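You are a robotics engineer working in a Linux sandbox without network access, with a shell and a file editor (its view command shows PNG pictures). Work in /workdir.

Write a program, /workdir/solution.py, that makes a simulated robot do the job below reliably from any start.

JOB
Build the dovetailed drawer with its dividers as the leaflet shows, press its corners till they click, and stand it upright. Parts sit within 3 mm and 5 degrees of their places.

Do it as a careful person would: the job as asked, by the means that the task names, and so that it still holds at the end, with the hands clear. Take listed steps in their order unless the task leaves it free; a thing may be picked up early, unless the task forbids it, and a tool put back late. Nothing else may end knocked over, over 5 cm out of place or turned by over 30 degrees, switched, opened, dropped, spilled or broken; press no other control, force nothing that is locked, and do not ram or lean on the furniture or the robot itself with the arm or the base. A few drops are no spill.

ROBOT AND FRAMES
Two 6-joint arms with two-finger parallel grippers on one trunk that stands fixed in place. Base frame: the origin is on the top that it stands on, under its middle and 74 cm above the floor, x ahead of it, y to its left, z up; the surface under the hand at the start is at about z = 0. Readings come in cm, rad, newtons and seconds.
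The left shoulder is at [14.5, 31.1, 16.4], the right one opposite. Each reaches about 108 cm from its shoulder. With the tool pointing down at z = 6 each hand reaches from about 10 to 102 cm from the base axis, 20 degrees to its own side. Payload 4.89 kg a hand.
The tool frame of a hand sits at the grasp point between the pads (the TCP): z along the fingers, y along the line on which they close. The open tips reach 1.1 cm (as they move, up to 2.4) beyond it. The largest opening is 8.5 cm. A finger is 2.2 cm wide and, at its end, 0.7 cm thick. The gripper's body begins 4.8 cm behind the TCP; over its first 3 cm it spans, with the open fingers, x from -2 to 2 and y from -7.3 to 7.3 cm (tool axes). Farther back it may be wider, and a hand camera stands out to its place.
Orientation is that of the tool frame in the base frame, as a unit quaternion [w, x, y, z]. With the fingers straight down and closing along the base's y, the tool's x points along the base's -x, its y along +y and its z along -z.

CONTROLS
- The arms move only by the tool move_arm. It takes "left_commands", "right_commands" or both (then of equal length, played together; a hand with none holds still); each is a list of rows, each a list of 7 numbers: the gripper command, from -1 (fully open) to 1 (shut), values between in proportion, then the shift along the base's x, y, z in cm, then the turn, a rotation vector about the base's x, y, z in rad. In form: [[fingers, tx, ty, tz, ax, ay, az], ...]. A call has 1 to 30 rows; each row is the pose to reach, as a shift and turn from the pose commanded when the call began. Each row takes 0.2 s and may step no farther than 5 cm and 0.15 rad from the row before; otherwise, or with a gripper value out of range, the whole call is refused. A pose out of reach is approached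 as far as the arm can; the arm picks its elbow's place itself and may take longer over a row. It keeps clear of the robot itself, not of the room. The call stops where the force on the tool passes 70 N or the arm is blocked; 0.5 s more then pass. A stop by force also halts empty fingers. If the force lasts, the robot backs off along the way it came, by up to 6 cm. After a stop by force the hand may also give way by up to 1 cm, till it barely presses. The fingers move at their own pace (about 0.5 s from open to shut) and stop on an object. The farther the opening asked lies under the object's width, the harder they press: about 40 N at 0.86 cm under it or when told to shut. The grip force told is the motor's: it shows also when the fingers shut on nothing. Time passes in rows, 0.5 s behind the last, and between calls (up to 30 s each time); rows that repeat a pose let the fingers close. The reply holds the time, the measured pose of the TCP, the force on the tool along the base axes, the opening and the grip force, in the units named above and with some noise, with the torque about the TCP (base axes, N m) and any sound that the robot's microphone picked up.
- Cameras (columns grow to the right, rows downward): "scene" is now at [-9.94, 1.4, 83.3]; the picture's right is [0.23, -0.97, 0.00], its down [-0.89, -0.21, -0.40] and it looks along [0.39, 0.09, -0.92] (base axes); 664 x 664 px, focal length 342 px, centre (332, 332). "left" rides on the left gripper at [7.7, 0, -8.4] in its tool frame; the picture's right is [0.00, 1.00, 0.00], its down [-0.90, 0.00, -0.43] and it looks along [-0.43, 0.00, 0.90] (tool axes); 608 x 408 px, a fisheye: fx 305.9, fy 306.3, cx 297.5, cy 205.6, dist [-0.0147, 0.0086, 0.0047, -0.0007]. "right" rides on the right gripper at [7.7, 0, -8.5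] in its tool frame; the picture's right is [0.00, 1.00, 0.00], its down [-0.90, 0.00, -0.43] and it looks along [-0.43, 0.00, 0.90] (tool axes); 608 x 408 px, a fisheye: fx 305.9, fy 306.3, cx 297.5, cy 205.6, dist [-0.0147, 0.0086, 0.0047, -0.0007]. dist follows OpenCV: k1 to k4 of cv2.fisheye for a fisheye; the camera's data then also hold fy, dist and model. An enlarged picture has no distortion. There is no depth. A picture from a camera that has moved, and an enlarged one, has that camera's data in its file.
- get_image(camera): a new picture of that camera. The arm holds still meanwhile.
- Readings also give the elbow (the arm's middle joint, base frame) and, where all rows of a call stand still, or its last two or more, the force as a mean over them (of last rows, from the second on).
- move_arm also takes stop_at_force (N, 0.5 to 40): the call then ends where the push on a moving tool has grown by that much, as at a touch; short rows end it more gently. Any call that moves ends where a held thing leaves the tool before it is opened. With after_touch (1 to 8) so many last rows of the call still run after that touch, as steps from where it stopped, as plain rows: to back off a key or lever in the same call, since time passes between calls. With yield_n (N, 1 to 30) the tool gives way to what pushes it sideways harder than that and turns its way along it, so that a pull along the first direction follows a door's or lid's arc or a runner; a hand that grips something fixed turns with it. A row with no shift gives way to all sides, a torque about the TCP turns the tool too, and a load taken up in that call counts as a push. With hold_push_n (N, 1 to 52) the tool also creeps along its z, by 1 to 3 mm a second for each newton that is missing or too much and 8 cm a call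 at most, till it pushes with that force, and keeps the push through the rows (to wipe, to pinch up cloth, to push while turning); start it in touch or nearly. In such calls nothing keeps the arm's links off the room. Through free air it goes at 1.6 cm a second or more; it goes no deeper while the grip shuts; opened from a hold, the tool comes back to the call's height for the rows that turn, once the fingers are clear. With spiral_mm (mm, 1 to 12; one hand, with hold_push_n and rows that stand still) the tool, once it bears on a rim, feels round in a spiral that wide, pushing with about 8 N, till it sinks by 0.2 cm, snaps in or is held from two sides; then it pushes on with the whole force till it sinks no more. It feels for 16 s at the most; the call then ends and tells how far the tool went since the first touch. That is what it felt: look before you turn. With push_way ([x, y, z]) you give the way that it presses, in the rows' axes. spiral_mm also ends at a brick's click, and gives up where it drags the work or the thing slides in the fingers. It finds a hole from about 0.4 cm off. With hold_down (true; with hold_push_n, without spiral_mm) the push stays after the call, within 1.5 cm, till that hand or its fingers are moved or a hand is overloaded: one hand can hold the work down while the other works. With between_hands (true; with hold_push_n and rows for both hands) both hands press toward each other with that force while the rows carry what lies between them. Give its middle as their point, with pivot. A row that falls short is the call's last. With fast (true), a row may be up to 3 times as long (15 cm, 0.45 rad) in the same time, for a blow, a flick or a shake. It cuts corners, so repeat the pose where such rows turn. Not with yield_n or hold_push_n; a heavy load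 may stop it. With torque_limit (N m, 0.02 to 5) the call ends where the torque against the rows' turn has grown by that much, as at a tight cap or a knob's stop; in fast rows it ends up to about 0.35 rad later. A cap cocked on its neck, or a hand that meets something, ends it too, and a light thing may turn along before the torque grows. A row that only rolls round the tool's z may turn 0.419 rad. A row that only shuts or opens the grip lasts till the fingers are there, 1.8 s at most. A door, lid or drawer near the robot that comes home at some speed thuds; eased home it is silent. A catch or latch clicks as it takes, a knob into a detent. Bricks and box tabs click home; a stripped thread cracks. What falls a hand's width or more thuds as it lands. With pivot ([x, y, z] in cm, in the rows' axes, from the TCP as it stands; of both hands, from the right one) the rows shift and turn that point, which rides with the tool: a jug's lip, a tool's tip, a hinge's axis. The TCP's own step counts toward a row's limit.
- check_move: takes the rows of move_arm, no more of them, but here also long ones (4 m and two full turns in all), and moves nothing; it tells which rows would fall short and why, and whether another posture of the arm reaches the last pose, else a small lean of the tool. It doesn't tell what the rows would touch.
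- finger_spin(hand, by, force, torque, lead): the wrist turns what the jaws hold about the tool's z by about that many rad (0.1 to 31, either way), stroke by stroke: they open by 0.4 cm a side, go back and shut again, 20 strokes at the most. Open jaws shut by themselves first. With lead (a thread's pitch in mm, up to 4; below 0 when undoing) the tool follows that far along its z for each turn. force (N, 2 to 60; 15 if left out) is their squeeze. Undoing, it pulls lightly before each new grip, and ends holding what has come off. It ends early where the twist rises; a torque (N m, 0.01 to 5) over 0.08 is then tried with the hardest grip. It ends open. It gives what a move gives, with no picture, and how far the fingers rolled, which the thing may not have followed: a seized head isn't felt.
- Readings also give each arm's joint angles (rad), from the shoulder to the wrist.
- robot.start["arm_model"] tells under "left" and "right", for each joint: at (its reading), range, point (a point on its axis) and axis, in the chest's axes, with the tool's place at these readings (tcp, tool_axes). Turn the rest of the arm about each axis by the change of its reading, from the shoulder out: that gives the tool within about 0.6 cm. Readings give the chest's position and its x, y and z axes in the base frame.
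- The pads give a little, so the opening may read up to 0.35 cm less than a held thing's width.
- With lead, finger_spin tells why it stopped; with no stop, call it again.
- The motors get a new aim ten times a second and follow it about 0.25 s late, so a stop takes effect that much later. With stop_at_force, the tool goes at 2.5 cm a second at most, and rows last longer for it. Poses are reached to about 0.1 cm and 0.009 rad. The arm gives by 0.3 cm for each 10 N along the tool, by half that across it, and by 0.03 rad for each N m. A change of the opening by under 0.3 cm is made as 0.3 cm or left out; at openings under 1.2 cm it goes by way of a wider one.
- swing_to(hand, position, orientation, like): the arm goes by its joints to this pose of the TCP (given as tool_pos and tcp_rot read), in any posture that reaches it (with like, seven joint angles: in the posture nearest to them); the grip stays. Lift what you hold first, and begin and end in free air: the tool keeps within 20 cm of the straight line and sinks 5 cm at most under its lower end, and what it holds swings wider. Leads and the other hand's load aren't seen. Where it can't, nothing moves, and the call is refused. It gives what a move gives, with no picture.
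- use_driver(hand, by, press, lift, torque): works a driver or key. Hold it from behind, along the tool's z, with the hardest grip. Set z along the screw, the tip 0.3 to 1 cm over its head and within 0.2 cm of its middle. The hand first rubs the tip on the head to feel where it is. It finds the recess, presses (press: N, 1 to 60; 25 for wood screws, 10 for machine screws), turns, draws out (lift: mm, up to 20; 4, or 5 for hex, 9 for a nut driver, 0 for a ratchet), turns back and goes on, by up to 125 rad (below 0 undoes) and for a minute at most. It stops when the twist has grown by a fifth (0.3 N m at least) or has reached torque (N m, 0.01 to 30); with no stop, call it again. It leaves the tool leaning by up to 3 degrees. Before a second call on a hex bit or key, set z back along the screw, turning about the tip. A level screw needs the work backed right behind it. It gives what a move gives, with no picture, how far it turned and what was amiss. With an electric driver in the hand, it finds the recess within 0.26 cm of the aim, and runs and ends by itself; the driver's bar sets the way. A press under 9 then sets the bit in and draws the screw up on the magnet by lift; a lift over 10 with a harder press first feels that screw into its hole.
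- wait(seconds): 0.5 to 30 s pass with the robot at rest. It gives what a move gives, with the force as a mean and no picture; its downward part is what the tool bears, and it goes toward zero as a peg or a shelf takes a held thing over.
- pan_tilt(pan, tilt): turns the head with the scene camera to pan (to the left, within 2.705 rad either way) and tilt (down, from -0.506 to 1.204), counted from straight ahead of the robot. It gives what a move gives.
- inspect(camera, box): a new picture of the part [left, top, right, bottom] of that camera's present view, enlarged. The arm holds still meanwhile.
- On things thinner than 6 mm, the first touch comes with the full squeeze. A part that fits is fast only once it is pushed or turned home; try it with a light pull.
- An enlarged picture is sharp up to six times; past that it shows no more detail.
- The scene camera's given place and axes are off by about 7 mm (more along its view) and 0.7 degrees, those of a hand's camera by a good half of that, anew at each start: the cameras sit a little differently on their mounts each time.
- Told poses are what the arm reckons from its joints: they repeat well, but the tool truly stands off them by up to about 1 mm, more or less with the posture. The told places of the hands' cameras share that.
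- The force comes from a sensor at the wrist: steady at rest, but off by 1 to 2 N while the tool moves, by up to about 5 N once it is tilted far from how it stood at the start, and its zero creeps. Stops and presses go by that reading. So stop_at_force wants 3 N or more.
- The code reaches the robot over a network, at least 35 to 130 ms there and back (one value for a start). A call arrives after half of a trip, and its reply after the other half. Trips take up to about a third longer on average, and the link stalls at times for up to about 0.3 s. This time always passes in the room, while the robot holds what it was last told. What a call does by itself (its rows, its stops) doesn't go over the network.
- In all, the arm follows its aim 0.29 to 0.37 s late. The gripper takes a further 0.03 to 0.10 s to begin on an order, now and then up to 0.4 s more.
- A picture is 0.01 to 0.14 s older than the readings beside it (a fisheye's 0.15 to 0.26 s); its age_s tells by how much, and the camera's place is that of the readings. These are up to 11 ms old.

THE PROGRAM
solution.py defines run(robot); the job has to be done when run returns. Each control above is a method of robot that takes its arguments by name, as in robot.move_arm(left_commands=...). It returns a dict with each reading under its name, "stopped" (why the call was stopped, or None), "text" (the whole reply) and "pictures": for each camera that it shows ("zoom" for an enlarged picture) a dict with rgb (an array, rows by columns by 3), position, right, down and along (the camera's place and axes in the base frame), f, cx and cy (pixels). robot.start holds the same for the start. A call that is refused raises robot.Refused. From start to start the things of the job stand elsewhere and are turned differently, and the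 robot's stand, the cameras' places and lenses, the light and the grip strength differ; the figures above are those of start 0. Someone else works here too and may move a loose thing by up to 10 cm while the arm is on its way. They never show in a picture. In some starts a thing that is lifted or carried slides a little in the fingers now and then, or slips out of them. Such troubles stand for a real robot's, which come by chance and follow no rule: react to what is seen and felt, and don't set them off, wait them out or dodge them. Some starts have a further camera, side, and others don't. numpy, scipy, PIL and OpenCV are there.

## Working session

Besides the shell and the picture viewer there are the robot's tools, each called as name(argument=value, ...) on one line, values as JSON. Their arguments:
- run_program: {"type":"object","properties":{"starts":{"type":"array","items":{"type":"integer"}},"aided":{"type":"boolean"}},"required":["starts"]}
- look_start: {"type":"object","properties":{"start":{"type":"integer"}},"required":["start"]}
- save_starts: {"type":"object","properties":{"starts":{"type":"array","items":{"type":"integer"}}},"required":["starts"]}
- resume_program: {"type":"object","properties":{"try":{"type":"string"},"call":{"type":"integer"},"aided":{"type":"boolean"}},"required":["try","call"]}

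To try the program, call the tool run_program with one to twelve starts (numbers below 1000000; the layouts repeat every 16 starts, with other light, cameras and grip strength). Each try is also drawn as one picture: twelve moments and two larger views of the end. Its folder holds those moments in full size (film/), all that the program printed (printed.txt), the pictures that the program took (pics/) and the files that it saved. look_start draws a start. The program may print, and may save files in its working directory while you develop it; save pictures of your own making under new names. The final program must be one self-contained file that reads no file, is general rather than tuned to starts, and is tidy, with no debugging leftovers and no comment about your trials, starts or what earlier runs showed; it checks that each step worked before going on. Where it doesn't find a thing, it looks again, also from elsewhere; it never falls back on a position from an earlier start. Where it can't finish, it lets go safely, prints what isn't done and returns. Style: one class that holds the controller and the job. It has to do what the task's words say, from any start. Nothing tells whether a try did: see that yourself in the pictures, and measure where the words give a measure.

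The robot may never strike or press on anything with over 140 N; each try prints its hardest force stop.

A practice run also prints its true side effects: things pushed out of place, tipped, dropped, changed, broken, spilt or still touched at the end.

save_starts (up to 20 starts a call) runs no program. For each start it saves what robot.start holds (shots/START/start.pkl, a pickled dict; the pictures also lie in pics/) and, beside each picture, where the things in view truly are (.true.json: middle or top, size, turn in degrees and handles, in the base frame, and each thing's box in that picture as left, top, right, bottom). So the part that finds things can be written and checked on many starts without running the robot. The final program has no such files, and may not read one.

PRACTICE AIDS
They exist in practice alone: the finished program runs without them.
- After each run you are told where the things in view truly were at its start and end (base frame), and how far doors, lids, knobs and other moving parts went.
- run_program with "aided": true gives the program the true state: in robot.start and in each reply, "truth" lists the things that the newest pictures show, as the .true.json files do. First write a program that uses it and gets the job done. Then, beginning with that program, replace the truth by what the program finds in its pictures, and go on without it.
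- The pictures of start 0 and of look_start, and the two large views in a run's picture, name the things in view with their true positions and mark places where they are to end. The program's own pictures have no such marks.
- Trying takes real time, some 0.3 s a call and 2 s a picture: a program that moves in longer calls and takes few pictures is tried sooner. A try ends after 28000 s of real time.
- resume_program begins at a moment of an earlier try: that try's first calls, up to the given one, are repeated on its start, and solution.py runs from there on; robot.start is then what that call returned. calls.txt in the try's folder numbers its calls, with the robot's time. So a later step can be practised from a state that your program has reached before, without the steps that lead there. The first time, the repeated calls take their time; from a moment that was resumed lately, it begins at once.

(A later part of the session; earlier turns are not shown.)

```bash
cd /workdir && cat src/d_robot.py
```

```text
# ---------------------------------------------------------------- the robot at work


class Trouble(Exception):
    """A step did not go as it should."""


class DrawerBuilder:
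    def __init__(self, robot):
        self.robot, self.now = robot, robot.start
        self.arms = {hand: make_arm(robot.start, hand) for hand in HANDS}
        self.aim = {hand: self.tool(hand) for hand in HANDS}
        self.jaw = {hand: -1.0 for hand in HANDS}
        self.held = {hand: None for hand in HANDS}
        self.cameras = {hand: Record(lens=robot.start["pictures"][hand], pose=SAME, told=SAME,
                                     eye=inverse(self.tool(hand)) @ camera_pose(robot.start["pictures"][hand]),
                                     doubt=[0.4, 0.4, 0.7] + [0.007] * 3) for hand in HANDS}
        self.parts = make_parts()
        self.drawer = self.parts["left side"]
        self.members = [(self.drawer.shape, SAME)]
        self.unseen = Record(shape=bulk([block((5, 120), (-120, 120), (-1, 20)), block((50, 120), (-120, 120), (0, 28))]),
                             pose=SAME)
        self.mat, self.site, self.clicks = None, None, 0
        self.dice = np.random.default_rng(0)

    # ------------------------------------------------------------ moving

    def tool(self, hand):
        w, x, y, z = self.now[hand + "_tcp_rot"]
        return pose(self.now[hand + "_tool_pos"], Rotation.from_quat([x, y, z, w]).as_matrix())

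    def opening(self, hand):
        return self.now[hand + "_gripper_width"]

    def force(self, hand):
        return np.array(self.now.get(hand + "_mean force", self.now[hand + "_force"]))

    def read(self, reply):
        """Takes in a reply: the readings, clicks, and whether a held part is still there."""
        self.now = reply
        self.clicks += str(reply.get("heard")).count("snap")
        for hand, part in self.held.items():
            if part:
                part.pose = self.tool(hand) @ part.grip
                if "left the tool" in str(reply["stopped"]) or self.opening(hand) < part.width / 2:
                    self.held[hand], part.lost, part.fallen = None, True, True
                    raise Trouble(f"the {part.name} slipped out of the fingers")

    def play(self, hand, path, guard=None):
        """Runs the tool through the poses; True if a touch of `guard` newtons ended that early."""
        options = {"stop_at_force": guard} if guard else {}
        for k in range(0, len(path), 28):
            stretch = path[k:k + 28]
            rows = [[self.jaw[hand]] + difference(self.aim[hand], tool).tolist() for tool in stretch]
            self.read(self.robot.move_arm(**{hand + "_commands": rows}, **options))
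            miss = difference(stretch[-1], self.tool(hand))
            give = 0.05 * np.linalg.norm(self.force(hand))
            short = np.linalg.norm(miss[:3]) > 0.4 + give or np.linalg.norm(miss[3:]) > 0.03 + 0.1 * give
            stopped = self.now["stopped"]
            self.aim[hand] = self.tool(hand) if stopped or short else stretch[-1]
            if guard and stopped:
                return True
            if stopped or short:
                raise Trouble(f"the {hand} arm did not get through ({stopped or 'out of reach'})")
        return False

    def move(self, hand, goal, pace=1.0, guard=None):
        return self.play(hand, between(self.aim[hand], goal, pace) + [goal] * 2, guard)

    def fingers(self, hand, opening):
        command = float(np.clip(1 - opening / 4.25, -1, 1))
        if command != self.jaw[hand]:
            self.jaw[hand] = command
            self.play(hand, [self.aim[hand]])

    def things(self, *apart):
        return [part for part in self.parts.values() if not part.lost and all(part is not other for other in apart)]

    def sections(self, hand, tool):
        """The balls that fill an arm, by its sections."""
        return vars(arm_balls(self.arms[hand], joints_for(self.arms[hand], tool), self.opening(hand)))

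    def arm_body(self, hand, tool):
        """An arm as an obstacle, with the distance that the robot keeps from itself."""
        return Record(balls=np.vstack([balls + [0, 0, 0, 2 if name == "camera" else 4]
                                       for name, balls in self.sections(hand, tool).items()]))

    def obstacles(self, hand):
        """All that stands in this hand's way, the other arm included."""
        return [self.arm_body(OTHER[hand], self.aim[OTHER[hand]]), self.unseen] + self.things(self.held[hand])

    def room(self, hand, tool, bodies, opening, load=None, handled=(), deft=1):
        """The least gap between the arm, with its tool at this pose, and itself or the bodies.
        The fingers may touch those that are handled, and their gap to the others counts `deft` times."""
        arm = self.arms[hand]
        joints = joints_for(arm, tool)
        if joints is None or (abs(joints - arm.limits.mean(1)) > np.ptp(arm.limits, axis=1) / 2 - 0.06).any():
            return -np.inf
        mine = arm_balls(arm, joints, opening)
        stiff = np.vstack([mine.wrist + [0, 0, 0, 1], mine.camera, mine.palm])
        outer, trunk = np.vstack([mine.fingers, stiff]), np.vstack([mine.root, POLE])
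        if (outer[:, 2] - outer[:, 3]).min() < -0.1 or abs(np.cos(joints[4])) > 0.83 or joints[2] < 0.25:
            return -np.inf
        gaps = [gap(np.vstack([mine.wrist, mine.palm, mine.fingers]), trunk).min() - 4,
                gap(mine.camera, np.vstack([trunk, mine.forearm])).min() - 2.2]
        if load is not None:
            points = apply(tool @ load.grip, load.shape.points[::6])
            outer = np.vstack([outer, np.c_[points, np.zeros(len(points))]])
            gaps += [points[:, 2].min(), gap(outer, trunk).min()]
        outer = np.vstack([outer, mine.forearm])
        weights = np.where(np.arange(len(outer)) < len(mine.fingers), deft, 1)
        return min(gaps + [(clearance(outer, body) * weights).min() for body in bodies]
                   + [clearance(stiff, body).min() for body in handled])

    def route(self, hand, goal, tries=400):
        """Poses that lead to the goal by the joints: detours grow from both ends till they meet."""
        arm, bodies = self.arms[hand], self.obstacles(hand)

        def room(tool):
            return min(self.room(hand, tool, bodies, self.opening(hand), self.held[hand]), tool[2, 3] - 2.4)

        def wanted(tool):
            return min(2.5, *(spare + 0.15 * np.linalg.norm(tool[:3, 3] - place) for place, spare in ends))

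        def free(start, end):
            path = swing(arm, start, end)
            return all(room(tool) >= wanted(tool) for offset in (2, 0, 3, 1) for tool in path[offset::4])

        ends = [(tool[:3, 3], room(tool) - 0.3) for tool in (self.aim[hand], goal)]
        if ends[1][1] < -0.3:
            return None
        trees = [[[joints_for(arm, tool)]] for tool in (self.aim[hand], goal)]
        for attempt in range(tries):
            mine, others = trees[attempt % 2], trees[1 - attempt % 2]
            branch = mine[self.dice.integers(len(mine))]
            if attempt:
                step = self.dice.normal([0, 0, 8, 0, 0, 0], [5, 5, 5, 0.15, 0.15, 0.15]) * self.dice.uniform(0.3, 1.5)
                joints = joints_for(arm, moved(posture(arm, branch[-1])[0], step))
                if joints is None or not free(branch[-1], joints):
                    continue
                branch = branch + [joints]
                mine.append(branch)
            partner = max(others, key=lambda other: posture(arm, other[-1])[0][2, 3] * self.dice.random())
            if free(branch[-1], partner[-1]):
                stops, path = (partner + branch[::-1]) if attempt % 2 else (branch + partner[::-1]), []
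                while len(stops) > 1:
                    last = next(k for k in range(len(stops) - 1, 0, -1) if k == 1 or free(stops[0], stops[k]))
                    path += swing(arm, stops[0], stops[last])
                    stops = stops[last:]
                return path + [goal] * 2
        return None

    def travel(self, hand, goal):
        path = self.route(hand, goal)
        if path is None:
            raise Trouble(f"there is no free way for the {hand} arm")
        self.play(hand, path)

    def fixtures(self, hand):
        """What stands in this hand's way besides the parts, while the other hand is parked."""
        return [self.arm_body(OTHER[hand], self.parking(OTHER[hand])), self.unseen]

    def parking(self, hand):
        return tool_pose((34, self.arms[hand].side * 60, 35), self.arms[hand].side * 30)

    def park(self, hand):
        if np.linalg.norm(difference(self.aim[hand], self.parking(hand))) > 0.5:
            self.travel(hand, self.parking(hand))
```

```bash
cd /workdir && cat src/e_seeing.py
```

```text
    # ------------------------------------------------------------ seeing

    def screens(self, hand, tool):
        """What of the robot may come before this hand's camera, with its tool at this pose."""
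        other = OTHER[hand]
        mine, theirs = self.sections(hand, tool), self.sections(other, self.tool(other))
        links = [arm[name] for arm in (mine, theirs) for name in ("root", "forearm", "wrist")] + [theirs["camera"]]
        return [Record(balls=np.vstack(links)), Record(shape=gripper(round(self.opening(hand), 1)), pose=tool),
                Record(shape=gripper(round(self.opening(other), 1)), pose=self.tool(other))]

    def view(self, hand, points, margin=10):
        """An enlarged picture of the points by a hand's camera."""
        camera = self.cameras[hand]
        lens, size = camera.lens, np.array(camera.lens["rgb"].shape[1::-1])
        local = apply(inverse(self.tool(hand) @ camera.eye @ camera.pose), points)
        radius = np.hypot(local[:, 0], local[:, 1])
        angle = np.arctan2(radius, local[:, 2])
        bent = angle * np.polyval(list(lens["dist"][::-1]) + [1], angle ** 2) / np.maximum(radius, 1e-9)
        pixels = np.clip(local[:, :2] * bent[:, None] * lens["f"] + [lens["cx"], lens["cy"]], 0, size)
        middle, half = (pixels.max(0) + pixels.min(0)) / 2, np.clip(np.ptp(pixels, axis=0) / 2 + margin, 50, 240)
        box = np.clip([middle - half, middle + half], 0, size).astype(int).ravel().tolist()
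        view = make_view(self.robot.inspect(camera=hand, box=box)["pictures"]["zoom"], camera, 0.01)
        view.screens = self.screens(hand, self.tool(hand))
        return view

    def vantage(self, hand, spots, sights, ranges, watched=(), sweeps=()):
        """Takes the hand to where its camera sees the spots from near one of the directions `sights`, past all
        but the watched things and clear of the other arm's poses `sweeps`; False if there is no such place."""
        middle, arm = spots.mean(0), self.arms[hand]
        self.fingers(hand, 8.5)
        bodies = self.obstacles(hand) + [self.arm_body(OTHER[hand], tool) for tool in sweeps]
        mount, present = inverse(self.cameras[hand].eye), joints_for(arm, self.aim[hand])
        rolls, options, choices = [spin(Z, roll) @ spin(X, -9) for roll in range(0, 360, 45)], [], []
        for azimuth, elevation in itertools.product(range(0, 360, 15), (10, 20, 32, 45, 58, 70, 82)):
            axes = spin(Z, azimuth) @ spin(Y, 90 + elevation)
            angle = np.arccos(np.clip(max(sights @ -axes[:3, 2]), -1, 1))
            for far, roll in itertools.product(ranges if angle < 0.7 else (), rolls):
                eye = pose(middle - far * axes[:3, 2]) @ axes @ roll
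                joints, local = joints_for(arm, eye @ mount), apply(inverse(eye), spots)
                if joints is not None and (abs(local[:, :2]) < local[:, 2:] * [1.0, 0.65]).all():
                    options.append((angle + far / 50 + 0.06 * abs(joints - present).max(), eye))
        for cost, eye in sorted(options, key=lambda option: option[0]):
            tool = eye @ mount
            if len(choices) < 80 and tool[2, 3] > 6 and self.room(hand, tool, bodies, 8.5) > 2:
                screens = self.screens(hand, tool) + self.things(*watched)
                choices.append((cost + 2 * np.any([hidden(body, spots, eye[:3, 3]) for body in screens], 0).mean(), tool))
        for _, tool in sorted(choices, key=lambda choice: choice[0])[:8]:
            path = self.route(hand, tool, 80)
            if path:
                self.play(hand, path)
                return True
        return False

    def overview(self, place, sight=Z):
        """A view from above of the table around a place, by the nearer free hand; none if neither gets there."""
        place = np.r_[place[:2], 0]
        for hand in sorted(HANDS, key=lambda hand: np.linalg.norm(self.arms[hand].base - place)):
            if not self.held[hand]:
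                self.park(OTHER[hand])
                if self.vantage(hand, place + block((-11, 0, 11), (-11, 0, 11), [0]), unit(np.array([sight])), (46, 50),
                                self.things()):
                    return [self.view(hand, place + block((-20, 20), (-20, 20), [0]), 0)]
        return []

    def inside_mat(self, points):
        """How far the points lie inside the mat's outline."""
        return -(self.mat[:, :2] @ np.atleast_2d(points)[:, :2].T + self.mat[:, 2:]).max(0)

    def grounded(self, body):
        """The lift that sets a body on the mat or on the bare table."""
        return shift(z=0.2 * (self.inside_mat(centre(body))[0] > 0) - apply(body.pose, body.shape.points)[:, 2].min())

    def group(self, part):
        """The part with all that shares a holder with it."""
        return [other for other in self.parts.values() if other is part or part.stand and other.stand == part.stand]

    def locate(self, part, views):
        """Moves a part and its group to where the views show them best; True if that is sure."""
        group = self.group(part)
        whole, known, best, found = together(group), self.things(*group), 0, SAME
        for place, view in candidates(views, whole, known):
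            guess = Record(shape=whole.shape, pose=place)
            far = max(np.linalg.norm(centre(guess) - view.pose[:3, 3]) / 45, 1)
            search([view], guess, lattice((E[0], 0.6 * far, 0.2), (E[1], 0.6 * far, 0.2), (E[5], 0.06, 0.02)), blur=0.25)
            probes = [Record(shape=body.shape, pose=guess.pose @ body.pose, doubt=[0.5 * far] * 3 + [0.02] * 3)
                      for body in group]
            fit([view], probes, known, far * np.array([0.5, 0.3, 0.2, 0.15]))
            merit = np.mean([probe.share * framed(view, apply(probe.pose, probe.shape.points)).mean() for probe in probes])
            if merit > best:
                best, found = merit, self.grounded(guess) @ guess.pose
        for body in group:
            body.pose, body.merit, body.lost = found @ body.pose, best, best < min(body.sure for body in group)
        return not part.lost

    def retrieve(self, part, place):
        """Looks around a place, from three sides, for a fallen part, however it lies; True if it is surely found."""
        views = [view for sight in ((0.3, 0.45, 1), (-0.3, 0, 1), (0.3, -0.45, 1)) for view in self.overview(place, sight)]
        return self.pick_out(part, views)

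    def pick_out(self, part, views):
        known, guesses = self.things(part), [Record(shape=part.shape, pose=part.origin, support=np.inf)]
        fresh = [unexplained(masked(view, [self.parts["leaflet"]]), known) for view in views]
        for view, rest in itertools.product(fresh[:2], rests(part)):
            _, middle, yaw = max(scan(view, rest), key=lambda guess: guess[0])
            guess = Record(shape=part.shape, pose=slid(rest, middle, yaw))
            guess.support = wander(fresh, guess, view.pose[:3, 3], known, self.dice)
            guesses.append(guess)
        part.merit = 0
        for guess in sorted(guesses, key=lambda guess: -guess.support)[:10]:
            guess.doubt = [0.5] * 3 + [0.1] * 3
            fit(views, [guess], known, (0.4, 0.3, 0.2, 0.15))
            points = np.c_[apply(guess.pose, part.shape.points), np.zeros(len(part.shape.points))]
            sunk = min([points[:, 2].min()] + [np.percentile(clearance(points, body), 10) for body in known])
            if guess.share > part.merit and sunk > -0.3:
                part.merit, part.pose = guess.share, guess.pose
        part.lost = part.merit < 0.5
        return not part.lost

    def find(self, part, views=()):
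        """Looks for a part in the views, then from above where it seems to be, then from other places."""
        if views and self.locate(part, views):
            return
        guess = centre(part)
        for place in [guess] + sorted(block((26, 48), range(-48, 73, 24), [0]), key=lambda place: np.linalg.norm(place - guess)):
            if self.retrieve(part, place) if part.fallen else self.locate(part, self.overview(place)):
                return
        raise Trouble(f"the {part.name} is nowhere to be seen")

    def survey(self):
        """Finds the mat by the head camera, and all the things around it by the hands' cameras."""
        for hand in HANDS:
            self.move(hand, shift(z=max(0, 36 - self.aim[hand][2, 3])) @ self.aim[hand], 2.5)
        for hand in HANDS:
            self.park(hand)
        for pan in (0.0, 0.4, -0.4, None):
            scene = make_view(self.robot.get_image(camera="scene")["pictures"]["scene"], Record(pose=SAME), 0.01)
            outline = green_sheet(scene)
            if outline is not None:
                break
            if pan is None:
                raise Trouble("the mat is nowhere to be seen")
            self.read(self.robot.pan_tilt(pan=pan, tilt=1.15))
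        middle = np.r_[(outline.min(0) + outline.max(0)) / 2, 0]
        box = project(scene, middle + block((16, 50), (-40, 40), (0, 28)))
        box = np.clip([box.min(0), box.max(0)], 0, scene.mask.shape[::-1]).astype(int).ravel().tolist()
        behind = make_view(self.robot.inspect(camera="scene", box=box)["pictures"]["zoom"], scene.mount, 0.01)
        views = self.overview(middle + 50 * Y) + self.overview(middle + 25 * Y)
        for view in self.overview(middle):
            views.append(view)
            outline = next(sheet for sheet in (green_sheet(view), outline) if sheet is not None)
        self.mat = ConvexHull(outline).equations
        views += self.overview(middle + (-6, -30, 0)) + self.overview(middle + (17, -32, 0))
        leaflet = self.parts["leaflet"]
        self.find(leaflet, [behind])
        behind.stance.doubt = stance_doubt(1)
        refit(views + [behind], leaflet, (), (1.8, 1.2, 0.7, 0.4), 2)
        for name in ("left side", "back", "rack", "right side", "front", "holder"):
            self.find(self.parts[name], views)
        front, back = self.parts["front"], self.parts["back"]
        if front.pose[:3, 1] @ back.pose[:3, 1] < 0:
            # Face down, the front shows no groove; the two walls lie the same way round.
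            front.pose = slid(front, centre(front), 180)
        self.unseen = Record(shape=bulk([block((10, 80), (-120, 120), (0, 28))]), pose=shift(x=centre(leaflet)[0]))

    def calibrate(self, hand):
        """Finds how the camera truly sits on the hand, from several views of the left side."""
        side, camera, views = self.drawer, self.cameras[hand], []
        if side.lost:
            self.find(side)
        self.park(OTHER[hand])
        self.fingers(hand, 8.5)
        before, bodies, taken = side.pose, self.obstacles(hand), [np.zeros(4)]
        stops = []
        for dx, dy, yaw in block((-4, 0, 4, 9), (-10, -5, 0, 5, 10), range(-120, 121, 20)):
            tool = tool_pose(centre(side) + (dx, dy, 21.5), yaw)
            local = apply(inverse(tool @ camera.eye), corners(side))
            if (abs(local[:, :2]) < local[:, 2:] * [0.9, 0.6]).all() and self.room(hand, tool, bodies, 8.5) > 2:
                stops.append((np.r_[dx, dy, 10 * np.cos(np.radians(yaw)), 10 * np.sin(np.radians(yaw))], tool))
        while stops and len(views) < 5:
            stop, tool = stops.pop(np.argmax([np.linalg.norm(stop - taken, axis=1).min() for stop, _ in stops]))
            path = self.route(hand, tool, 80)
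            if path:
                self.play(hand, path)
                taken.append(stop)
                view, probe = self.view(hand, corners(side), 25), Record(shape=side.shape, pose=side.pose)
                search([view], probe, lattice((E[0], 2, 0.25), (E[1], 2, 0.25), (E[2], 1, 0.5), (E[5], 0.06, 0.02)), blur=0.3)
                view.stance.pose, view.stance.doubt = side.pose @ inverse(probe.pose) @ view.stance.pose, stance_doubt(0.02)
                views.append(view)
        refit(views, side, (), (0.35, 0.25, 0.15, 0.1, 0.06), 2, mounts=[camera])
        if len(views) < 3 or side.share < side.sure:
            side.pose, side.lost, camera.pose = before, True, SAME
            raise Trouble(f"the {hand} camera could not be calibrated")

    def spot(self, hand, part, wide=True):
        """Pins a resting part down by one picture from where the hand is; it is lost if it is not about there."""
        group, along = self.group(part), lengthwise(part)
        before, whole = [body.pose for body in group], together(group)
        view = self.view(hand, corners(whole if wide else part), 30)
        ways = np.r_[along, 0, 0, 0], np.r_[np.cross(Z, along), 0, 0, 0], E[5]
        if wide:
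            search([view], whole, lattice(*zip(ways, (9, 1.8, 0.09), (0.3, 0.3, 0.03))), self.things(*group), 0.3)
            for body in group:
                body.pose = whole.pose @ body.pose
        search([view], part, lattice(*zip(ways, (1.2, 0.5, 0.03), (0.1, 0.1, 0.01))), self.things(), 0.12)
        refit([view], part, self.things(), (0.25, 0.15, 0.1, 0.06))
        if part.share < 0.75 * part.sure or part.seen < 30:
            for body, place in zip(group, before):
                body.pose, body.lost = place, True
            raise Trouble(f"the {part.name} is not where it was")

    def glances(self, hand, regions, both):
        """Views of the regions by this hand's camera, whose place counts as true, and by the other's."""
        views = []
        for side, spread in ((hand, 0.02), (OTHER[hand], 0.12))[:1 + both]:
            mine = [self.view(side, points, 5) for points in regions]
            for view in mine:
                view.stance = mine[0].stance
                view.stance.doubt = stance_doubt(spread)
            views += mine
        return views

    def gauge(self, hand, part, views, far, beside=()):
        """Measures how a held part lies, together with the bodies beside it, and so how it has slid in the fingers."""
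        bodies, results = [part, *beside], []
        starts = [[body.pose for body in bodies]]
        unslide(views, part, self.tool(hand), beside, far)
        part.doubt = slack_doubt(part.grip)
        for poses in starts + [[body.pose for body in bodies], None]:
            for body, place in zip(bodies, poses or max(results, key=lambda result: result[0])[1]):
                body.pose = place
            part.told = part.pose
            fit(views, bodies, self.things(), (0.2, 0.12, 0.07, 0.05) if poses else (0.07, 0.05))
            results.append((part.share, [body.pose for body in bodies]))
        if part.share < 0.35:
            part.pose = self.tool(hand) @ part.grip
            raise Trouble(f"the {part.name} is not where it should be in the fingers")
        part.grip = inverse(self.tool(hand)) @ part.pose

    def look(self, hand, part, watched, close):
        """Measures how the held part lies to the drawer."""
        drawer, before = self.drawer, self.drawer.pose
        keys = apply(shift(z=self.misfit(part)[:, 2].mean()) @ drawer.pose @ part.seat, part.keys)
        cubes = [key + block(*[(-3, 3) if close else (-7, 7)] * 3) for key in keys]
        views = self.glances(hand, cubes if close else [np.vstack(cubes)], watched)
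        if not close:
            search(views, drawer, lattice((E[0], 1.2, 0.15), (E[1], 1.2, 0.15), (E[5], 0.06, 0.015)), self.things(), 0.2)
        refit(views, drawer, self.things(), (0.3, 0.2, 0.12), 0.3)
        if drawer.share < 0.35:
            drawer.pose, drawer.lost = before, True
            raise Trouble("the drawer is not where it was")
        self.gauge(hand, part, views, 1.5 if close else 3.5, [drawer])
```

```bash
cd /workdir && cat src/f_handling.py src/g_job.py
```

```text
    # ------------------------------------------------------------ handling

    def effort(self, hand, tool):
        """How awkward a pose is for a hand."""
        return 2 * (1 + tool[2, 2]) + np.linalg.norm(tool[:2, 3] - self.arms[hand].base[:2]) / 100

    def gaps(self, hand, tool, back, opening, bodies, handled=()):
        """The room that a hand has at a pose, and on its way there."""
        yield self.room(hand, tool, bodies, opening, handled=handled, deft=3)
        yield self.room(hand, pose(back) @ tool, bodies, opening, deft=3)

    def placings(self, hand, part, hold, base, bodies):
        """The ways (cost, gaps, seat) in which a part, so held, can go into a drawer that has the pose `base`."""
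        for seat in part.seats:
            tool = base @ seat @ hold.tool
            if tool[2, 2] < -0.5 and abs(hold.tool[1, 1]) > 0.9 and hold.offset < 6:
                yield (0.15 * hold.offset + self.effort(hand, tool),
                       self.gaps(hand, tool, (part.ready + 5) * Z, hold.opening, bodies), seat)

    def plan(self, part, base, others, choices):
        """The room, and the best hand and hold of the choices, for bringing a part into a drawer that has the pose
        `base`; without one, for taking it up by an end so that it can be handed over."""
        options = []
        for hand in HANDS:
            bodies = self.fixtures(hand) + others
            for hold in choices:
                grasp, up = part.pose @ hold.tool, part.pose[:3, :3] @ hold.up
                if grasp[2, 2] < -0.5 and up[2] > 0.3:
                    outward = np.linalg.norm(np.cross(apply(hold.tool, -3 * Z) - part.shape.middle, hold.up))
                    ends = [(-0.4 * outward, (), None)] if base is None else self.placings(hand, part, hold, base, bodies)
                    for cost, gaps, seat in ends:
                        cost += self.effort(hand, grasp) + 0.2 * part.tries * self.dice.random()
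                        if seat is not None:
                            cost += 0.05 * np.linalg.norm(difference(part.pose, base @ seat)[3:])
                        taking = self.gaps(hand, grasp, 10 * up, hold.opening, bodies, [part])
                        options.append((cost, itertools.chain(taking, gaps), (hand, hold)))
        return roomiest(options)

    def clasp(self, hand, part, hold):
        """Sets the open fingers round a part from close by, and shuts them."""
        grasp = part.pose @ hold.tool
        self.move(hand, grasp, 0.4, guard=6)
        if (self.tool(hand) - grasp)[:3, 3] @ part.pose[:3, :3] @ hold.up > 0.35:
            raise Trouble(f"the fingers did not get round the {part.name}")
        self.fingers(hand, 0)
        if not hold.width / 2 < self.opening(hand) < hold.width + 0.3:
            self.fingers(hand, hold.opening)
            raise Trouble(f"the fingers did not get hold of the {part.name}")
        part.grip, part.width = squeezed(inverse(self.tool(hand)) @ part.pose, part.shape), hold.width
        self.held[hand] = part

    def pick_up(self, part, base):
        if part.lost:
            self.find(part)
        others, choices, before = self.things(part), list(holds(part)), centre(part)
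        choice = self.plan(part, base, others, choices)[1] or self.plan(part, None, others, choices)[1]
        part.tries += 1
        if not choice:
            part.lost = True
            raise Trouble(f"there is no room to take the {part.name}")
        hand, hold = choice

        def above(height, aside=0.0):
            return part.pose @ pose(height * hold.up + aside * hold.tool[:3, 1]) @ hold.tool

        # Seen right on its edge, a thin plate shows too little of itself.
        aside = max((-1, 1), key=lambda way: self.room(hand, above(10, 7 * way), others, hold.opening)) * (hold.width < 0.5)
        self.park(OTHER[hand])
        self.fingers(hand, hold.opening)
        self.travel(hand, above(10, 7 * aside))
        self.spot(hand, part)
        if np.linalg.norm(centre(part) - before) > 3:
            raise Trouble(f"the {part.name} has been moved")
        self.move(hand, above(part.bite + 1.5, 3 * aside))
        self.spot(hand, part, wide=False)
        if aside:
            self.move(hand, above(part.bite + 1.5))
        self.clasp(hand, part, hold)
        part.origin, part.stand = part.pose, None
        self.move(hand, shift(z=6) @ self.aim[hand], 0.7)
        return hand

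    def meeting(self, giver, part, hold, place):
        """The gaps of both arms as a part, at this pose, passes from one hand to the other."""
        taker, bodies = OTHER[giver], self.things(part) + [self.unseen]
        giving, taking = place @ inverse(part.grip), place @ hold.tool
        yield self.room(giver, giving, bodies, part.width, part) - 1
        yield self.room(taker, taking, bodies, hold.opening) - 1
        yield from self.gaps(taker, taking, 9 * place[:3, :3] @ hold.up, hold.opening, [self.arm_body(giver, giving)])
        yield self.room(giver, giving @ shift(z=-6), [self.arm_body(taker, taking)], part.width + 2, deft=3)

    def hand_over(self, giver, base):
        """Passes the held part to the other hand, if possible into a hold in which it can be fitted."""
        part, taker = self.held[giver], OTHER[giver]
        self.park(taker)
        mine, bodies, options = inverse(part.grip), self.fixtures(taker) + self.things(part), []
        balls = np.vstack(list(hand_balls(mine, part.width + 2).values()))
        for hold in holds(part):
            if gap(np.vstack(list(hand_balls(hold.tool, hold.opening).values())), balls).min() > 4:
                fits = roomiest(self.placings(taker, part, hold, base, bodies))[1] is not None
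                cost = 0.15 * hold.offset + 1 + hold.tool[:3, 2] @ hold.up if fits else 5 - 0.4 * hold.offset
                apart = unit(apply(mine, -20 * Z) - apply(hold.tool, -20 * Z)) * self.arms[giver].side
                ahead = unit(np.cross(mine[:3, 2] + hold.tool[:3, 2] + 0.01, apart))
                for _ in range(40 if fits else 4):
                    middle = self.dice.uniform((30, -20, 14), (50, 20, 30))
                    place = (pose(middle) @ turn(self.dice.normal(0, (0.2, 0.5, 0.4)))
                             @ pose(axes=np.array([ahead, apart, np.cross(ahead, apart)])) @ pose(-part.shape.middle))
                    awkward = self.effort(giver, place @ mine) + self.effort(taker, place @ hold.tool)
                    options.append((cost + 0.3 * awkward + middle[2] / 30, self.meeting(giver, part, hold, place), (hold, place)))
        choice = roomiest(options)[1]
        if not choice:
            raise Trouble(f"the {part.name} cannot be handed over")
        hold, place = choice
        self.travel(giver, place @ mine)
        self.fingers(taker, hold.opening)
        for height, far in ((9, 3.5), (part.bite + 2, 1)):
            goal = part.pose @ pose(height * hold.up) @ hold.tool
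            self.travel(taker, goal) if far > 1 else self.move(taker, goal)
            before = part.pose
            self.gauge(giver, part, self.glances(taker, [corners(part)], True), far)
            if abs(corners(part) - apply(before, part.shape.box)).max() > 1.5:
                raise Trouble(f"the {part.name} has slid in the fingers")
        self.clasp(taker, part, hold)
        self.release(giver, self.opening(giver) + 2)
        return taker

    def fetch(self, part, base):
        """Gets a part into a hand, held so that it can go into a drawer that has the pose `base`; tells which hand."""
        hand = next((hand for hand in HANDS if self.held[hand] is part), None) or self.pick_up(part, base)
        for _ in range(4):
            tool = inverse(part.grip)
            hold = Record(tool=tool, opening=part.width + part.slack,
                          offset=abs(apply(tool, tip_reach(part.width) * Z) - part.shape.middle)[np.ptp(part.shape.box, axis=0).argmax()] - 0.7)
            part.seat = roomiest(self.placings(hand, part, hold, base, self.fixtures(hand) + self.things(part)))[1]
            if part.seat is not None:
                self.park(OTHER[hand])
                return hand
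            hand = self.hand_over(hand, base)
        raise Trouble(f"there is no way to hold the {part.name} for fitting it")

    def release(self, hand, opening):
        self.held[hand] = None
        self.move(hand, self.tool(hand), 0.3)
        self.fingers(hand, opening)
        self.move(hand, self.aim[hand] @ shift(z=-6))

    def misfit(self, part, height=0.0):
        """How far a part's key points are from their places, or from this height above them."""
        return apply(part.pose, part.keys) - apply(shift(z=height) @ self.drawer.pose @ part.seat, part.keys)

    def come_down(self, hand, goal):
        """Reaches the goal with every joint coming from the same side, so that their friction tells alike."""
        arm = self.arms[hand]
        joints, above = (joints_for(arm, tool) for tool in (goal, shift(z=1) @ goal))
        if joints is None or above is None:
            raise Trouble(f"the {hand} arm is at the end of its reach")
        start = posture(arm, above + np.where(above < joints - 0.002, -1, 1) * [0.005, 0, 0, 0.008, 0.012, 0.016])[0]
        self.play(hand, between(self.aim[hand], start, 0.7) + [start] + between(start, goal, 0.3) + [goal] * 2)

    def align(self, hand, part, watched):
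        """Brings the held part right over its seat, till a close look agrees."""
        for attempt in range(5):
            if attempt:
                self.look(hand, part, watched, True)
            settled = attempt and abs(self.misfit(part, part.ready)).max() < 0.3
            for _ in range(5):
                error = abs(self.misfit(part, part.ready))
                if (error <= (0.04, 0.04, 0.15)).all():
                    break
                step = difference(part.pose, shift(z=part.ready) @ self.drawer.pose @ part.seat, part.shape.middle)
                goal = moved(part.pose, step * (1 if error.max() > 0.15 else 0.7), part.shape.middle)
                self.come_down(hand, goal @ inverse(part.pose) @ self.aim[hand])
            if settled:
                return
        raise Trouble(f"the {part.name} does not come into line")

    def sink(self, hand, part):
        """Lowers the held part into its seat; where it catches, it feels round in a small circle."""
        catches = 0
        while catches < 3:
            height, top = self.misfit(part)[:, 2].mean(), self.aim[hand]
            mouth, home = shift(z=-min(1.2, height)) @ top, shift(z=-height - 0.3) @ top
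            self.play(hand, between(top, mouth, 0.12) + between(mouth, home, 0.25), guard=4 + catches)
            left = self.misfit(part)[:, 2].mean()
            if left < 0.28:
                return
            catches = catches + 1 if left > height - 0.6 else 0
            here, radius = shift(z=-0.1) @ self.aim[hand], 0.07 + 0.04 * catches
            self.play(hand, [spin(Z, 45 * k, here[:3, 3]) @ shift(x=radius) @ spin(Z, -45 * k, here[:3, 3]) @ here
                             for k in range(12)] + [here])
        raise Trouble(f"the {part.name} does not go in")

    def press(self, hand, force, clicks=np.inf, stride=0.2):
        """Pushes straight down in steps, till the force or this count of clicks is reached."""
        rest = self.force(hand)
        for _ in range(16):
            push = self.force(hand) - rest
            if push[2] > force or self.clicks >= clicks:
                return
            deeper = min(stride, 0.1 + 0.03 * (force - push[2]))
            self.move(hand, shift(0.012 * push[0], 0.012 * push[1], -deeper) @ self.aim[hand], stride / 2)
    # ------------------------------------------------------------ the job

    def tipping(self, standing, others):
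        """How well the drawer can be laid on its underside from this pose, held by its back, and by which hand."""
        floor = np.c_[apply(standing, FOOTPRINT), np.zeros(len(FOOTPRINT))]
        spare = min([2.0, self.inside_mat(apply(standing, (0, -WIDTH / 2, 0)))[0] - 5, gap(floor, POLE).min() - 4]
                    + [clearance(floor, body).min() - 1 for body in others])
        tools = [standing @ TIPPING_GRASP @ shift(z=-8)] + [standing @ spin(X, angle) @ TIPPING_GRASP for angle in (0, 45, 90)]
        tools.append(tools[-1] @ shift(z=-6))
        rooms = {hand: min(self.room(hand, tool, others + [self.unseen], 3.5) for tool in tools) if spare > -1 else spare
                 for hand in HANDS}
        hand = max(HANDS, key=lambda hand: min(rooms[hand], 2) - np.linalg.norm(self.arms[hand].base - tools[2][:3, 3]) / 100)
        return min(spare, rooms[hand]), hand

    def choose_site(self):
        """The pose on the mat for the left side that leaves the most room to build the drawer and tip it over."""
        side, back, front = self.drawer, self.parts["back"], self.parts["front"]
        frame, rest = union([(side.shape, SAME), (back.shape, SAME)]), self.things(side, back, front)
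        middle = min(block(range(10, 60), range(-40, 41), [0]), key=lambda place: -self.inside_mat(place)[0])
        level, sites = Record(shape=side.shape, pose=shift(z=0.2)), [(-0.2, side.pose)]
        for yaw, dx, dy in itertools.product(range(-70, 71, 10), range(-8, 9, 2), range(-10, 11, 2)):
            site = slid(level, middle + (dx, dy, 0.7), yaw)
            sites.append((0.003 * abs(yaw) + 0.03 * np.linalg.norm(apply(site, (0, -WIDTH / 2, 0)) - middle), site))
        slanted = {wall.name: [hold for hold in holds(wall) if hold.offset == 0 and hold.tool[:3, 2] @ hold.up > -0.8]
                   for wall in (front, back)}

        def gaps(site):
            yield 2.0 if self.inside_mat(apply(site, side.shape.box)).min() > 0.5 else 0.0
            yield self.tipping(site, rest)[0]
            yield self.plan(front, site, rest + [Record(shape=frame, pose=site)], slanted["front"])[0]
            yield self.plan(back, site, rest + [front, Record(shape=side.shape, pose=site)], slanted["back"])[0]

        self.site = roomiest((cost, gaps(site), site) for cost, site in sites)[1]
        if self.site is None:
            raise Trouble("there is no room on the mat to build the drawer")

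    def lay_side(self):
        side = self.drawer
        if side.lost:
            self.find(side)
        if self.site is None:
            self.choose_site()
        if self.site is not side.pose:
            hand = self.fetch(side, self.site)
            self.travel(hand, shift(z=3.5) @ self.site @ inverse(side.grip))
            self.move(hand, shift(z=-0.3) @ self.site @ inverse(side.grip), 0.3, guard=5)
            self.release(hand, 8.5)
            side.pose = self.site
            self.spot(hand, side)
            if abs(apply(side.pose, side.shape.box) - apply(self.site, side.shape.box)).max() > 2:
                raise Trouble("the left side is not where it was laid")

    def fit_in(self, name):
        """Brings a part over its seat while the other hand watches, and pushes it home."""
        part, drawer, clicks = self.parts[name], self.drawer, self.clicks
        if drawer.lost:
            self.find(drawer)
        hand = self.fetch(part, drawer.pose)
        seated = drawer.pose @ part.seat
        ready, tool = shift(z=part.ready) @ seated, seated @ inverse(part.grip)
        self.travel(hand, shift(z=part.ready + 5) @ tool)
        watched = self.vantage(OTHER[hand], apply(ready, part.keys), part.sights @ ready[:3, :3].T, (19, 23, 28, 34),
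                               [part, drawer], [tool, shift(z=part.ready / 2) @ tool, tool @ shift(z=-6)])
        self.look(hand, part, watched, False)
        if np.linalg.norm(difference(tool, seated @ inverse(part.grip), -15 * Z)[:3]) > 2:
            raise Trouble(f"the {name} has slid in the fingers")
        self.align(hand, part, watched)
        self.sink(hand, part)
        self.press(hand, *((50, clicks + 1) if name in ("back", "front") else (8,)))
        if self.clicks == clicks:
            self.move(hand, self.tool(hand), 0.3)
            self.look(hand, part, watched, False)
            if self.misfit(part)[:, 2].max() > 0.35 or abs(self.misfit(part)).max() > 0.5:
                raise Trouble(f"the {name} does not sit in its place")
        self.members.append((self.parts.pop(name).shape, part.seat))
        drawer.name, drawer.shape, drawer.sure = "drawer", union(self.members), 0.5
        self.release(hand, part.width + part.slack + 0.5 * (part.width > 1))

    def press_corners(self):
        """Presses each end of the right side, and through its wall the corner below, till all has clicked."""
        drawer = self.drawer
        if drawer.lost:
            self.find(drawer)
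        for count, x in enumerate((8.2, -8.2) * 2):
            if count > 1 and self.clicks >= CLICKS:
                return
            options = [(hand, pinch((x, HEIGHT / 2, WIDTH), yaw, 0, 0)) for hand in HANDS for yaw in (0, 180, 90, -90)]
            hand, tool = max(options, key=lambda option: min(
                3, self.room(option[0], drawer.pose @ option[1], self.things(drawer), 0, handled=[drawer]))
                - np.linalg.norm(difference(self.aim[option[0]], drawer.pose @ option[1]) * [1, 1, 1, 9, 9, 9]) / 100)
            self.park(OTHER[hand])
            self.travel(hand, shift(z=7) @ drawer.pose @ tool)
            self.spot(hand, drawer)
            self.fingers(hand, 0)
            self.move(hand, shift(z=0.8) @ drawer.pose @ tool)
            if not self.move(hand, shift(z=-0.7) @ drawer.pose @ tool, 0.15, guard=5):
                raise Trouble("the fingers missed the corner")
            self.press(hand, 55, CLICKS, 0.4)
            self.press(hand, 25, stride=0.4)
            self.move(hand, shift(z=5) @ drawer.pose @ tool, 0.5)
            self.fingers(hand, 8.5)

    def stand_upright(self):
        """Takes the drawer by its back and tips it over its lower edge, after carrying it clear if need be."""
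        drawer = self.drawer
        if drawer.lost:
            self.find(drawer)
        if drawer.pose[2, 1] > 0.9:
            return
        others = self.things(drawer)
        offset = max(block(range(-12, 13, 3), range(-12, 13, 3), [0]), key=lambda offset: min(
            self.tipping(pose(offset) @ drawer.pose, others)[0], 0.5) - 0.02 * np.linalg.norm(offset))
        spare, hand = self.tipping(pose(offset) @ drawer.pose, others)
        if spare < -0.5:
            raise Trouble("there is no room to tip the drawer over")
        self.park(OTHER[hand])
        self.fingers(hand, 3.5)
        self.travel(hand, drawer.pose @ TIPPING_GRASP @ shift(z=-8))
        self.spot(hand, drawer)
        self.move(hand, drawer.pose @ TIPPING_GRASP @ shift(z=-4))
        if self.move(hand, drawer.pose @ TIPPING_GRASP, 0.4, guard=6):
            raise Trouble("the fingers did not get round the back")
        self.fingers(hand, 0)
        if abs(self.opening(hand) - BACK.thick) > 0.35:
            self.fingers(hand, 3.5)
            raise Trouble("the fingers did not get hold of the back")
        drawer.grip, drawer.width, drawer.origin = inverse(self.tool(hand)) @ drawer.pose, BACK.thick, drawer.pose
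        self.held[hand] = drawer
        standing, lift, angle = pose(offset) @ drawer.pose, 0.1, 0
        if offset.any():
            self.move(hand, shift(z=1.2) @ self.aim[hand], 0.3)
            self.move(hand, pose(offset) @ self.aim[hand], 0.5, guard=15)
            self.move(hand, standing @ inverse(drawer.grip), 0.2, guard=8)
        while angle < 90:
            goal = shift(z=lift) @ standing @ spin(X, angle + 15) @ inverse(drawer.grip)
            if not self.move(hand, goal, 0.8, guard=12):
                angle += 15
            elif lift < 0.8:
                lift += 0.15
            else:
                raise Trouble("the drawer does not tip over")
        self.move(hand, shift(z=-lift - 0.1) @ self.aim[hand], 0.1, guard=6)
        self.release(hand, 3.5)
        drawer.pose = standing @ spin(X, 90)
        self.check_drawer()

    def check_drawer(self):
        """Sees from above that the drawer, with all that is in it so far, stands as it should."""
        if not self.locate(self.drawer, self.overview(centre(self.drawer))):
            raise Trouble("the drawer does not stand as it should")

    def recover(self):
        """Backs the hands away from the work; a held part stays in the hand."""
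        for hand, part in self.held.items():
            self.aim[hand] = self.tool(hand)
            if part is self.drawer and len(self.members) > 1:
                self.release(hand, 3.5)
                part.lost = True
            elif part:
                lowest = apply(part.pose, part.shape.points)[:, 2].min()
                top = apply(self.drawer.pose, self.drawer.shape.points)[:, 2].max() if part is not self.drawer else 0
                self.move(hand, shift(z=np.clip(min(top, part.ready + 20) + 3 - lowest, 0, part.ready + 3)) @ self.aim[hand], 0.5, guard=20)
            elif self.aim[hand][2, 3] < 25 and self.room(hand, self.aim[hand] @ shift(z=-6), [], 8.5) > 0:
                self.move(hand, self.aim[hand] @ shift(z=-6), 0.5, guard=15)

    def let_go(self):
        """Sets down what is still held near where it came from, and takes the hands away."""
        for hand, part in self.held.items():
            if part:
                self.park(OTHER[hand])
                ways = part.origin @ inverse(part.grip), pose((apply(part.origin, part.shape.middle) - centre(part)) * [1, 1, 0]) @ self.aim[hand]
                self.play(hand, self.route(hand, shift(z=6) @ ways[0]) or self.route(hand, ways[1]) or [])
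                self.move(hand, shift(z=-0.3 - corners(part)[:, 2].min()) @ self.aim[hand], 0.3, guard=5)
                self.release(hand, part.width + part.slack)
        for hand in sorted(HANDS, key=lambda hand: -self.aim[hand][2, 3]):
            self.park(hand)

    def persist(self, step, *arguments):
        """Tries a step till it works; False if it does not."""
        for attempt in range(6):
            try:
                if attempt:
                    self.recover()
                step(*arguments)
                return True
            except (Trouble, self.robot.Refused) as trouble:
                print(f"{self.now['clock']:.0f} s: {trouble}")
        return False

    def build(self):
        steps = [("find the parts", self.survey)]
        steps += [(f"calibrate the {hand} camera", self.calibrate, hand) for hand in HANDS[::-1]]
        steps += [("lay the left side on the mat", self.lay_side)]
        steps += [(f"fit the {name}", self.fit_in, name) for name in ("back", "front", "bottom", "right side")]
        steps += [("press the corners", self.press_corners), ("stand the drawer upright", self.stand_upright)]
        steps += [(f"fit the {name}", self.fit_in, name) for name in self.parts if "divider" in name]
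        steps += [("check the drawer", self.check_drawer)]
        while steps and self.persist(*steps[0][1:]):
            steps.pop(0)
        undone = [step[0] for step in steps] + ["make the corners click"] * (self.clicks < CLICKS)
        undone += ["take the hands away"] * (not self.persist(self.let_go))
        print("Not done: " + "; ".join(undone) if undone else "The drawer is built and stands upright.")


def run(robot):
    DrawerBuilder(robot).build()
```

```bash
cd /workdir && cat src/x_debug.py src/x_drops.py dev/lg.sh dev/fake.py build.py; ls runs | tail -25
```

```text
import resource as _res, time as _time, pickle as _pickle, traceback as _tb, sys as _sys
np.set_printoptions(precision=2, suppress=True, linewidth=200)
_log = open('log.txt', 'w')
_S = Record(calls=0, pics=0, last=None, truth=[], depth=0, b=None)
def LOG(*a):
    print(f"[{_S.calls} t{_S.b.now['clock']:.0f} c{_time.process_time():.0f}]", *a, file=_log, flush=True)
class _Counter:
    def __init__(self, robot): self._r = robot
    def __getattr__(self, k):
        v = getattr(self._r, k)
        if k in ('start', 'Refused') or not callable(v): return v
        def call(**kw):
            _S.calls += 1
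            r = v(**kw)
            if r.get('heard') or r.get('stopped'): LOG('   reply', r.get('heard'), '|', str(r.get('stopped'))[11:75])
            if r.get('truth'): _S.truth = r['truth']
            if k == 'inspect' and _S.calls < 9: LOG('inspect keys', list(r))
            return r
        return call
def _overlay(view, bodies, scenery=()):
    im = np.clip(view.image * float(np.clip(110 / view.image.mean(), 1, 2.5)), 0, 255).astype(np.uint8)
    cols = [(0, 255, 255), (255, 0, 255), (255, 255, 0), (0, 255, 0), (80, 120, 255), (255, 80, 80)]
    for i, b in enumerate(bodies):
        e = visible_edges(view, b, list(bodies) + list(scenery))
        for p, n, r in zip(e.pixels, e.normals, e.reach):
            t = np.array([-n[1], n[0]]) * r * 0.45
            cv2.line(im, tuple(((p - t) * 16).astype(int).tolist()), tuple(((p + t) * 16).astype(int).tolist()), cols[i % 6], 1, cv2.LINE_AA, 4)
    return im
def _save(tag, views, bodies, scenery=()):
    for k, v in enumerate(views):
        cv2.imwrite(f"d{_S.calls:04d}_{tag.replace(' ', '_')}_{k}.jpg", _overlay(v, bodies, scenery)[..., ::-1], [cv2.IMWRITE_JPEG_QUALITY, 88])
def _where(b):
    return f"{centre(b)} x{heading(b.pose[:3, 0]):.1f} y{heading(b.pose[:3, 1]):.1f} up{b.pose[2, :3]}"
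_fit = fit
def fit(views, bodies, scenery=(), *a, **k):
    _S.last = views, bodies, scenery
    return _fit(views, bodies, scenery, *a, **k)
def _wrap(name, after=None, before=None):
    old = getattr(DrawerBuilder, name)
    def new(self, *a, **k):
        r = None
        if before: before(self, *a, **k)
        try:
            r = old(self, *a, **k)
            return r
        finally:
            if after:
                try: after(self, r, *a, **k)
                except Exception: LOG('dbg', _tb.format_exc()[-300:])
    new.__name__ = name
    setattr(DrawerBuilder, name, new)
def _a_spot(self, r, hand, part, *a, **k):
    LOG(f"spot {hand} {part.name} {_where(part)} share {part.share:.2f} seen {part.seen}")
    _save('spot_' + part.name, *_S.last)
def _a_look(self, r, hand, part, watched, close):
    LOG(f"look {part.name} close {close} share {part.share:.2f}/{self.drawer.share:.2f} misfit {self.misfit(part).ravel()}")
    _save('look_' + part.name, *_S.last)
def _a_locate(self, r, part, views):
    LOG(f"locate {part.name} views {len(views)} {_where(part)} merit {part.merit:.2f} ok {r}")
    if views and (not r or len(views) == 1): _save('locate_' + part.name, views[-1:], self.group(part))
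def _a_cal(self, r, hand):
    LOG(f"calibrate {hand} share {self.drawer.share:.2f} mount {difference(SAME, self.cameras[hand].pose) * [1, 1, 1, 57, 57, 57]} side {_where(self.drawer)}")
def _a_fetch(self, r, part, base):
    if r:
        t = self.tool(r); p = base @ part.seat @ inverse(part.grip)
        LOG(f"fetched {part.name} by {r} width {self.opening(r):.2f} along {t[:3, 2]} place {p[:3, 3]} along {p[:3, 2]}")
def _a_vantage(self, r, hand, *a, **k):
    LOG(f"vantage {hand} {r} {self.tool(hand)[:3, 3]} along {self.tool(hand)[:3, 2]}")
def _a_site(self, r):
    LOG('site', None if self.site is None else _where(Record(pose=self.site, shape=self.drawer.shape)), 'same' if self.site is self.drawer.pose else '')
def _a_sink(self, r, hand, part):
    LOG('sunk', self.misfit(part).ravel(), 'force', self.force(hand))
def _a_press(self, r, hand, *a):
    LOG('pressed', a, 'force', self.force(hand), 'clicks', self.clicks, 'z', f"{self.tool(hand)[2, 3]:.2f}", self.misfit(self.held[hand]).ravel() if self.held[hand] else '')
def _b_persist(self, step, *a):
    LOG('STEP', step.__name__, *a, 'rss', _res.getrusage(0).ru_maxrss // 1024)
    with open(f'state_{_S.calls:04d}.pkl', 'wb') as f:
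        _pickle.dump(({k: v for k, v in vars(self).items() if k != 'robot'}, _S.done), f)
def _a_persist(self, r, step, *a):
    _S.done += 1
_wrap('spot', _a_spot); _wrap('look', _a_look); _wrap('locate', _a_locate); _wrap('calibrate', _a_cal)
_wrap('fetch', _a_fetch); _wrap('vantage', _a_vantage); _wrap('choose_site', _a_site); _wrap('sink', _a_sink); _wrap('press', _a_press)
_wrap('persist', _a_persist, _b_persist)
_tinit = Trouble.__init__
def _trouble(self, *a):
    LOG('TROUBLE', *a, '<', ' < '.join(f.name for f in _tb.extract_stack()[::-1][1:9] if f.name != 'new'))
    _tinit(self, *a)
Trouble.__init__ = _trouble
def _a_pick_out(self, r, part, views):
    t = _S.truth['things'] if isinstance(_S.truth, dict) else _S.truth
    true = [(x['name'], x['centre'], x['yaw'], x['tilt']) for x in t if part.name.split()[-1] in x['name'] and part.name.split()[-2:][0] in x['name']]
    LOG(f"pick_out {part.name} views {len(views)} {_where(part)} merit {part.merit:.2f} ok {r} TRUE {true}")
    _save('out_' + part.name, views, [part], self.things(part))
    with open(f'out_{_S.calls:04d}.pkl', 'wb') as f:
        for v in views: v.maps = {}
        _pickle.dump(({k: v for k, v in vars(self).items() if k != 'robot'}, part.name, [Record(**{**vars(v), 'image': np.float16(v.image), 'mask': np.uint8(v.mask)}) for v in views], true), f)
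def _a_clasp(self, r, hand, part, hold):
    t = self.tool(hand)
    LOG(f"clasp {hand} {part.name} hold w{hold.width:.1f} o{hold.offset} lean {np.degrees(np.arccos(-hold.tool[:3, 2] @ hold.up)):.0f} at {t[:3, 3]} along {t[:3, 2]} opening {self.opening(hand):.2f} force {self.force(hand)}")
def _b_gauge(self, hand, part, *a):
    _S.pose = part.pose
def _a_gauge(self, r, hand, part, views, far, beside=()):
    d = difference(_S.pose, part.pose, part.shape.middle)
    if not beside or far > 2: LOG(f"gauge {part.name} share {part.share:.2f} seen {part.seen} slid {np.linalg.norm(d[:3]):.2f} cm {np.degrees(np.linalg.norm(d[3:])):.1f} deg")
    if not beside: _save('gauge_' + part.name, views, [part])
_wrap('pick_out', _a_pick_out); _wrap('clasp', _a_clasp); _wrap('gauge', _a_gauge, _b_gauge)
RESUME = None
def run(robot):
    _S.done = 0
    if RESUME:
        b = DrawerBuilder.__new__(DrawerBuilder)
        state, done = _pickle.load(open(RESUME, 'rb'))
        vars(b).update(state); b.robot = _Counter(robot); b.now = robot.start
        _S.calls = int(RESUME[-8:-4])
        names = dict(b.parts)
        skip, old = [done], DrawerBuilder.persist
        if done > 8: skip[0] -= sum(n not in b.parts for n in make_parts() if 'divider' in n)
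        def persist(self, *a):
            if skip[0]:
                skip[0] -= 1
                return True
            return old(self, *a)
        DrawerBuilder.persist = persist
        _S.done = done
    else:
        b = DrawerBuilder(_Counter(robot))
    _S.b = b
    b.build()
    LOG('END')
import os as _os
_N = int(_os.getcwd().split('start')[-1]) if 'start' in _os.getcwd() else 0
_rng = np.random.default_rng(_N)
_dropped = set()
def DROP(name):
    return ('divider' in name) if _N % 5 else name in ('back', 'front', 'right side')
_travel = DrawerBuilder.travel
def travel(self, hand, goal):
    part = self.held[hand]
    if part and part.name not in _dropped and DROP(part.name):
        _dropped.add(part.name)
        path = self.route(hand, goal)
        k = int(_rng.integers(1, min(len(path), 32)))
        self.play(hand, path[:k])
        LOG('DROP', part.name, 'row', k, 'of', len(path), centre(part))
        self.jaw[hand] = float(np.clip(1 - (part.width + 1) / 4.25, -1, 1))
        self.play(hand, path[k:k + 2])
        self.fingers(hand, 0)
    _travel(self, hand, goal)
DrawerBuilder.travel = travel
_retrieve = DrawerBuilder.retrieve
def retrieve(self, part, place):
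    part.looks = getattr(part, 'looks', 0) + 1
    if part.looks > 3: raise Trouble('enough looks')
    return _retrieve(self, part, place)
DrawerBuilder.retrieve = retrieve
_persist = DrawerBuilder.persist
def persist(self, step, *a):
    ok = _persist(self, step, *a)
    if not ok and a and 'divider' in a[0]:
        LOG('GAVE UP', a)
        _persist(self, self.let_go)
        return True
    return ok
DrawerBuilder.persist = persist
#!/bin/bash
# lg.sh RUN FROM TO
awk -v a=$2 -v b=$3 '{n=substr($1,2)+0; if(n>=a&&n<=b) print}' /workdir/runs/$1/log.txt | grep -v "vantage\|changed by as much" | sed 's/ c[0-9]*\]/]/; s/  */ /g; s/ < persist.*//; s/\[ /[/g' | cut -c1-${4:-190}
from lab import *
import time
class Fake:
    Refused=KeyError
def load(run,which=-1,call=None):
    fs=sorted(glob.glob(f'/workdir/runs/{run}/state_*.pkl'))
    import final,sys
    sys.modules['solution']=final
    f=fs[which] if call is None else f'/workdir/runs/{run}/state_{call:04d}.pkl'
    state,done=pickle.load(open(f,'rb'))
    b=DrawerBuilder.__new__(DrawerBuilder); vars(b).update(state); b.robot=Fake()
    fresh=make_parts()
    for n,p in b.parts.items():
        if not hasattr(p,'slack'): p.slack,p.bite,p.fallen=fresh[n].slack,fresh[n].bite,False
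    def play(hand,path,guard=None):
        if path:
            b.aim[hand]=path[-1]; q=Rotation.from_matrix(path[-1][:3,:3]).as_quat()
            b.now={**b.now,hand+'_tool_pos':path[-1][:3,3],hand+'_tcp_rot':np.roll(q,1)}
            b.now[hand+'_gripper_width']=max((1-b.jaw[hand])*4.25,0)
            for h,p in b.held.items():
                if p: p.pose=b.tool(h)@p.grip
            b.rows=getattr(b,'rows',0)+len(path)
    b.play=play
    return b
import sys,glob
text=''.join(open(f).read().rstrip('\n')+'\n\n' for f in sorted(glob.glob('/workdir/src/[a-h]_*.py'))).rstrip('\n')+'\n'
text=text.replace('\n\n# ------','\n\n\n# ------').replace('\n\n\n\n# ------','\n\n\n# ------')
open('/workdir/dev/final.py','w').write(text)
for extra in sys.argv[1:]:
    if extra.endswith('.pkl'): text=text.replace('RESUME = None',f'RESUME = "/workdir/{extra}"')
    else: text+='\n\n'+open(f'/workdir/src/{extra}.py').read()
open('/workdir/solution.py','w').write(text)
039_start15
039_start8
039_start9
040_start0
041_start17
041_start18
041_start19
041_start20
041_start21
041_start22
041_start23
041_start24
041_start25
041_start26
042_start34
042_start37
042_start39
042_start40
042_start43
042_start44
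042_start45
042_start46
042_start47
042_start50
042_start55
```

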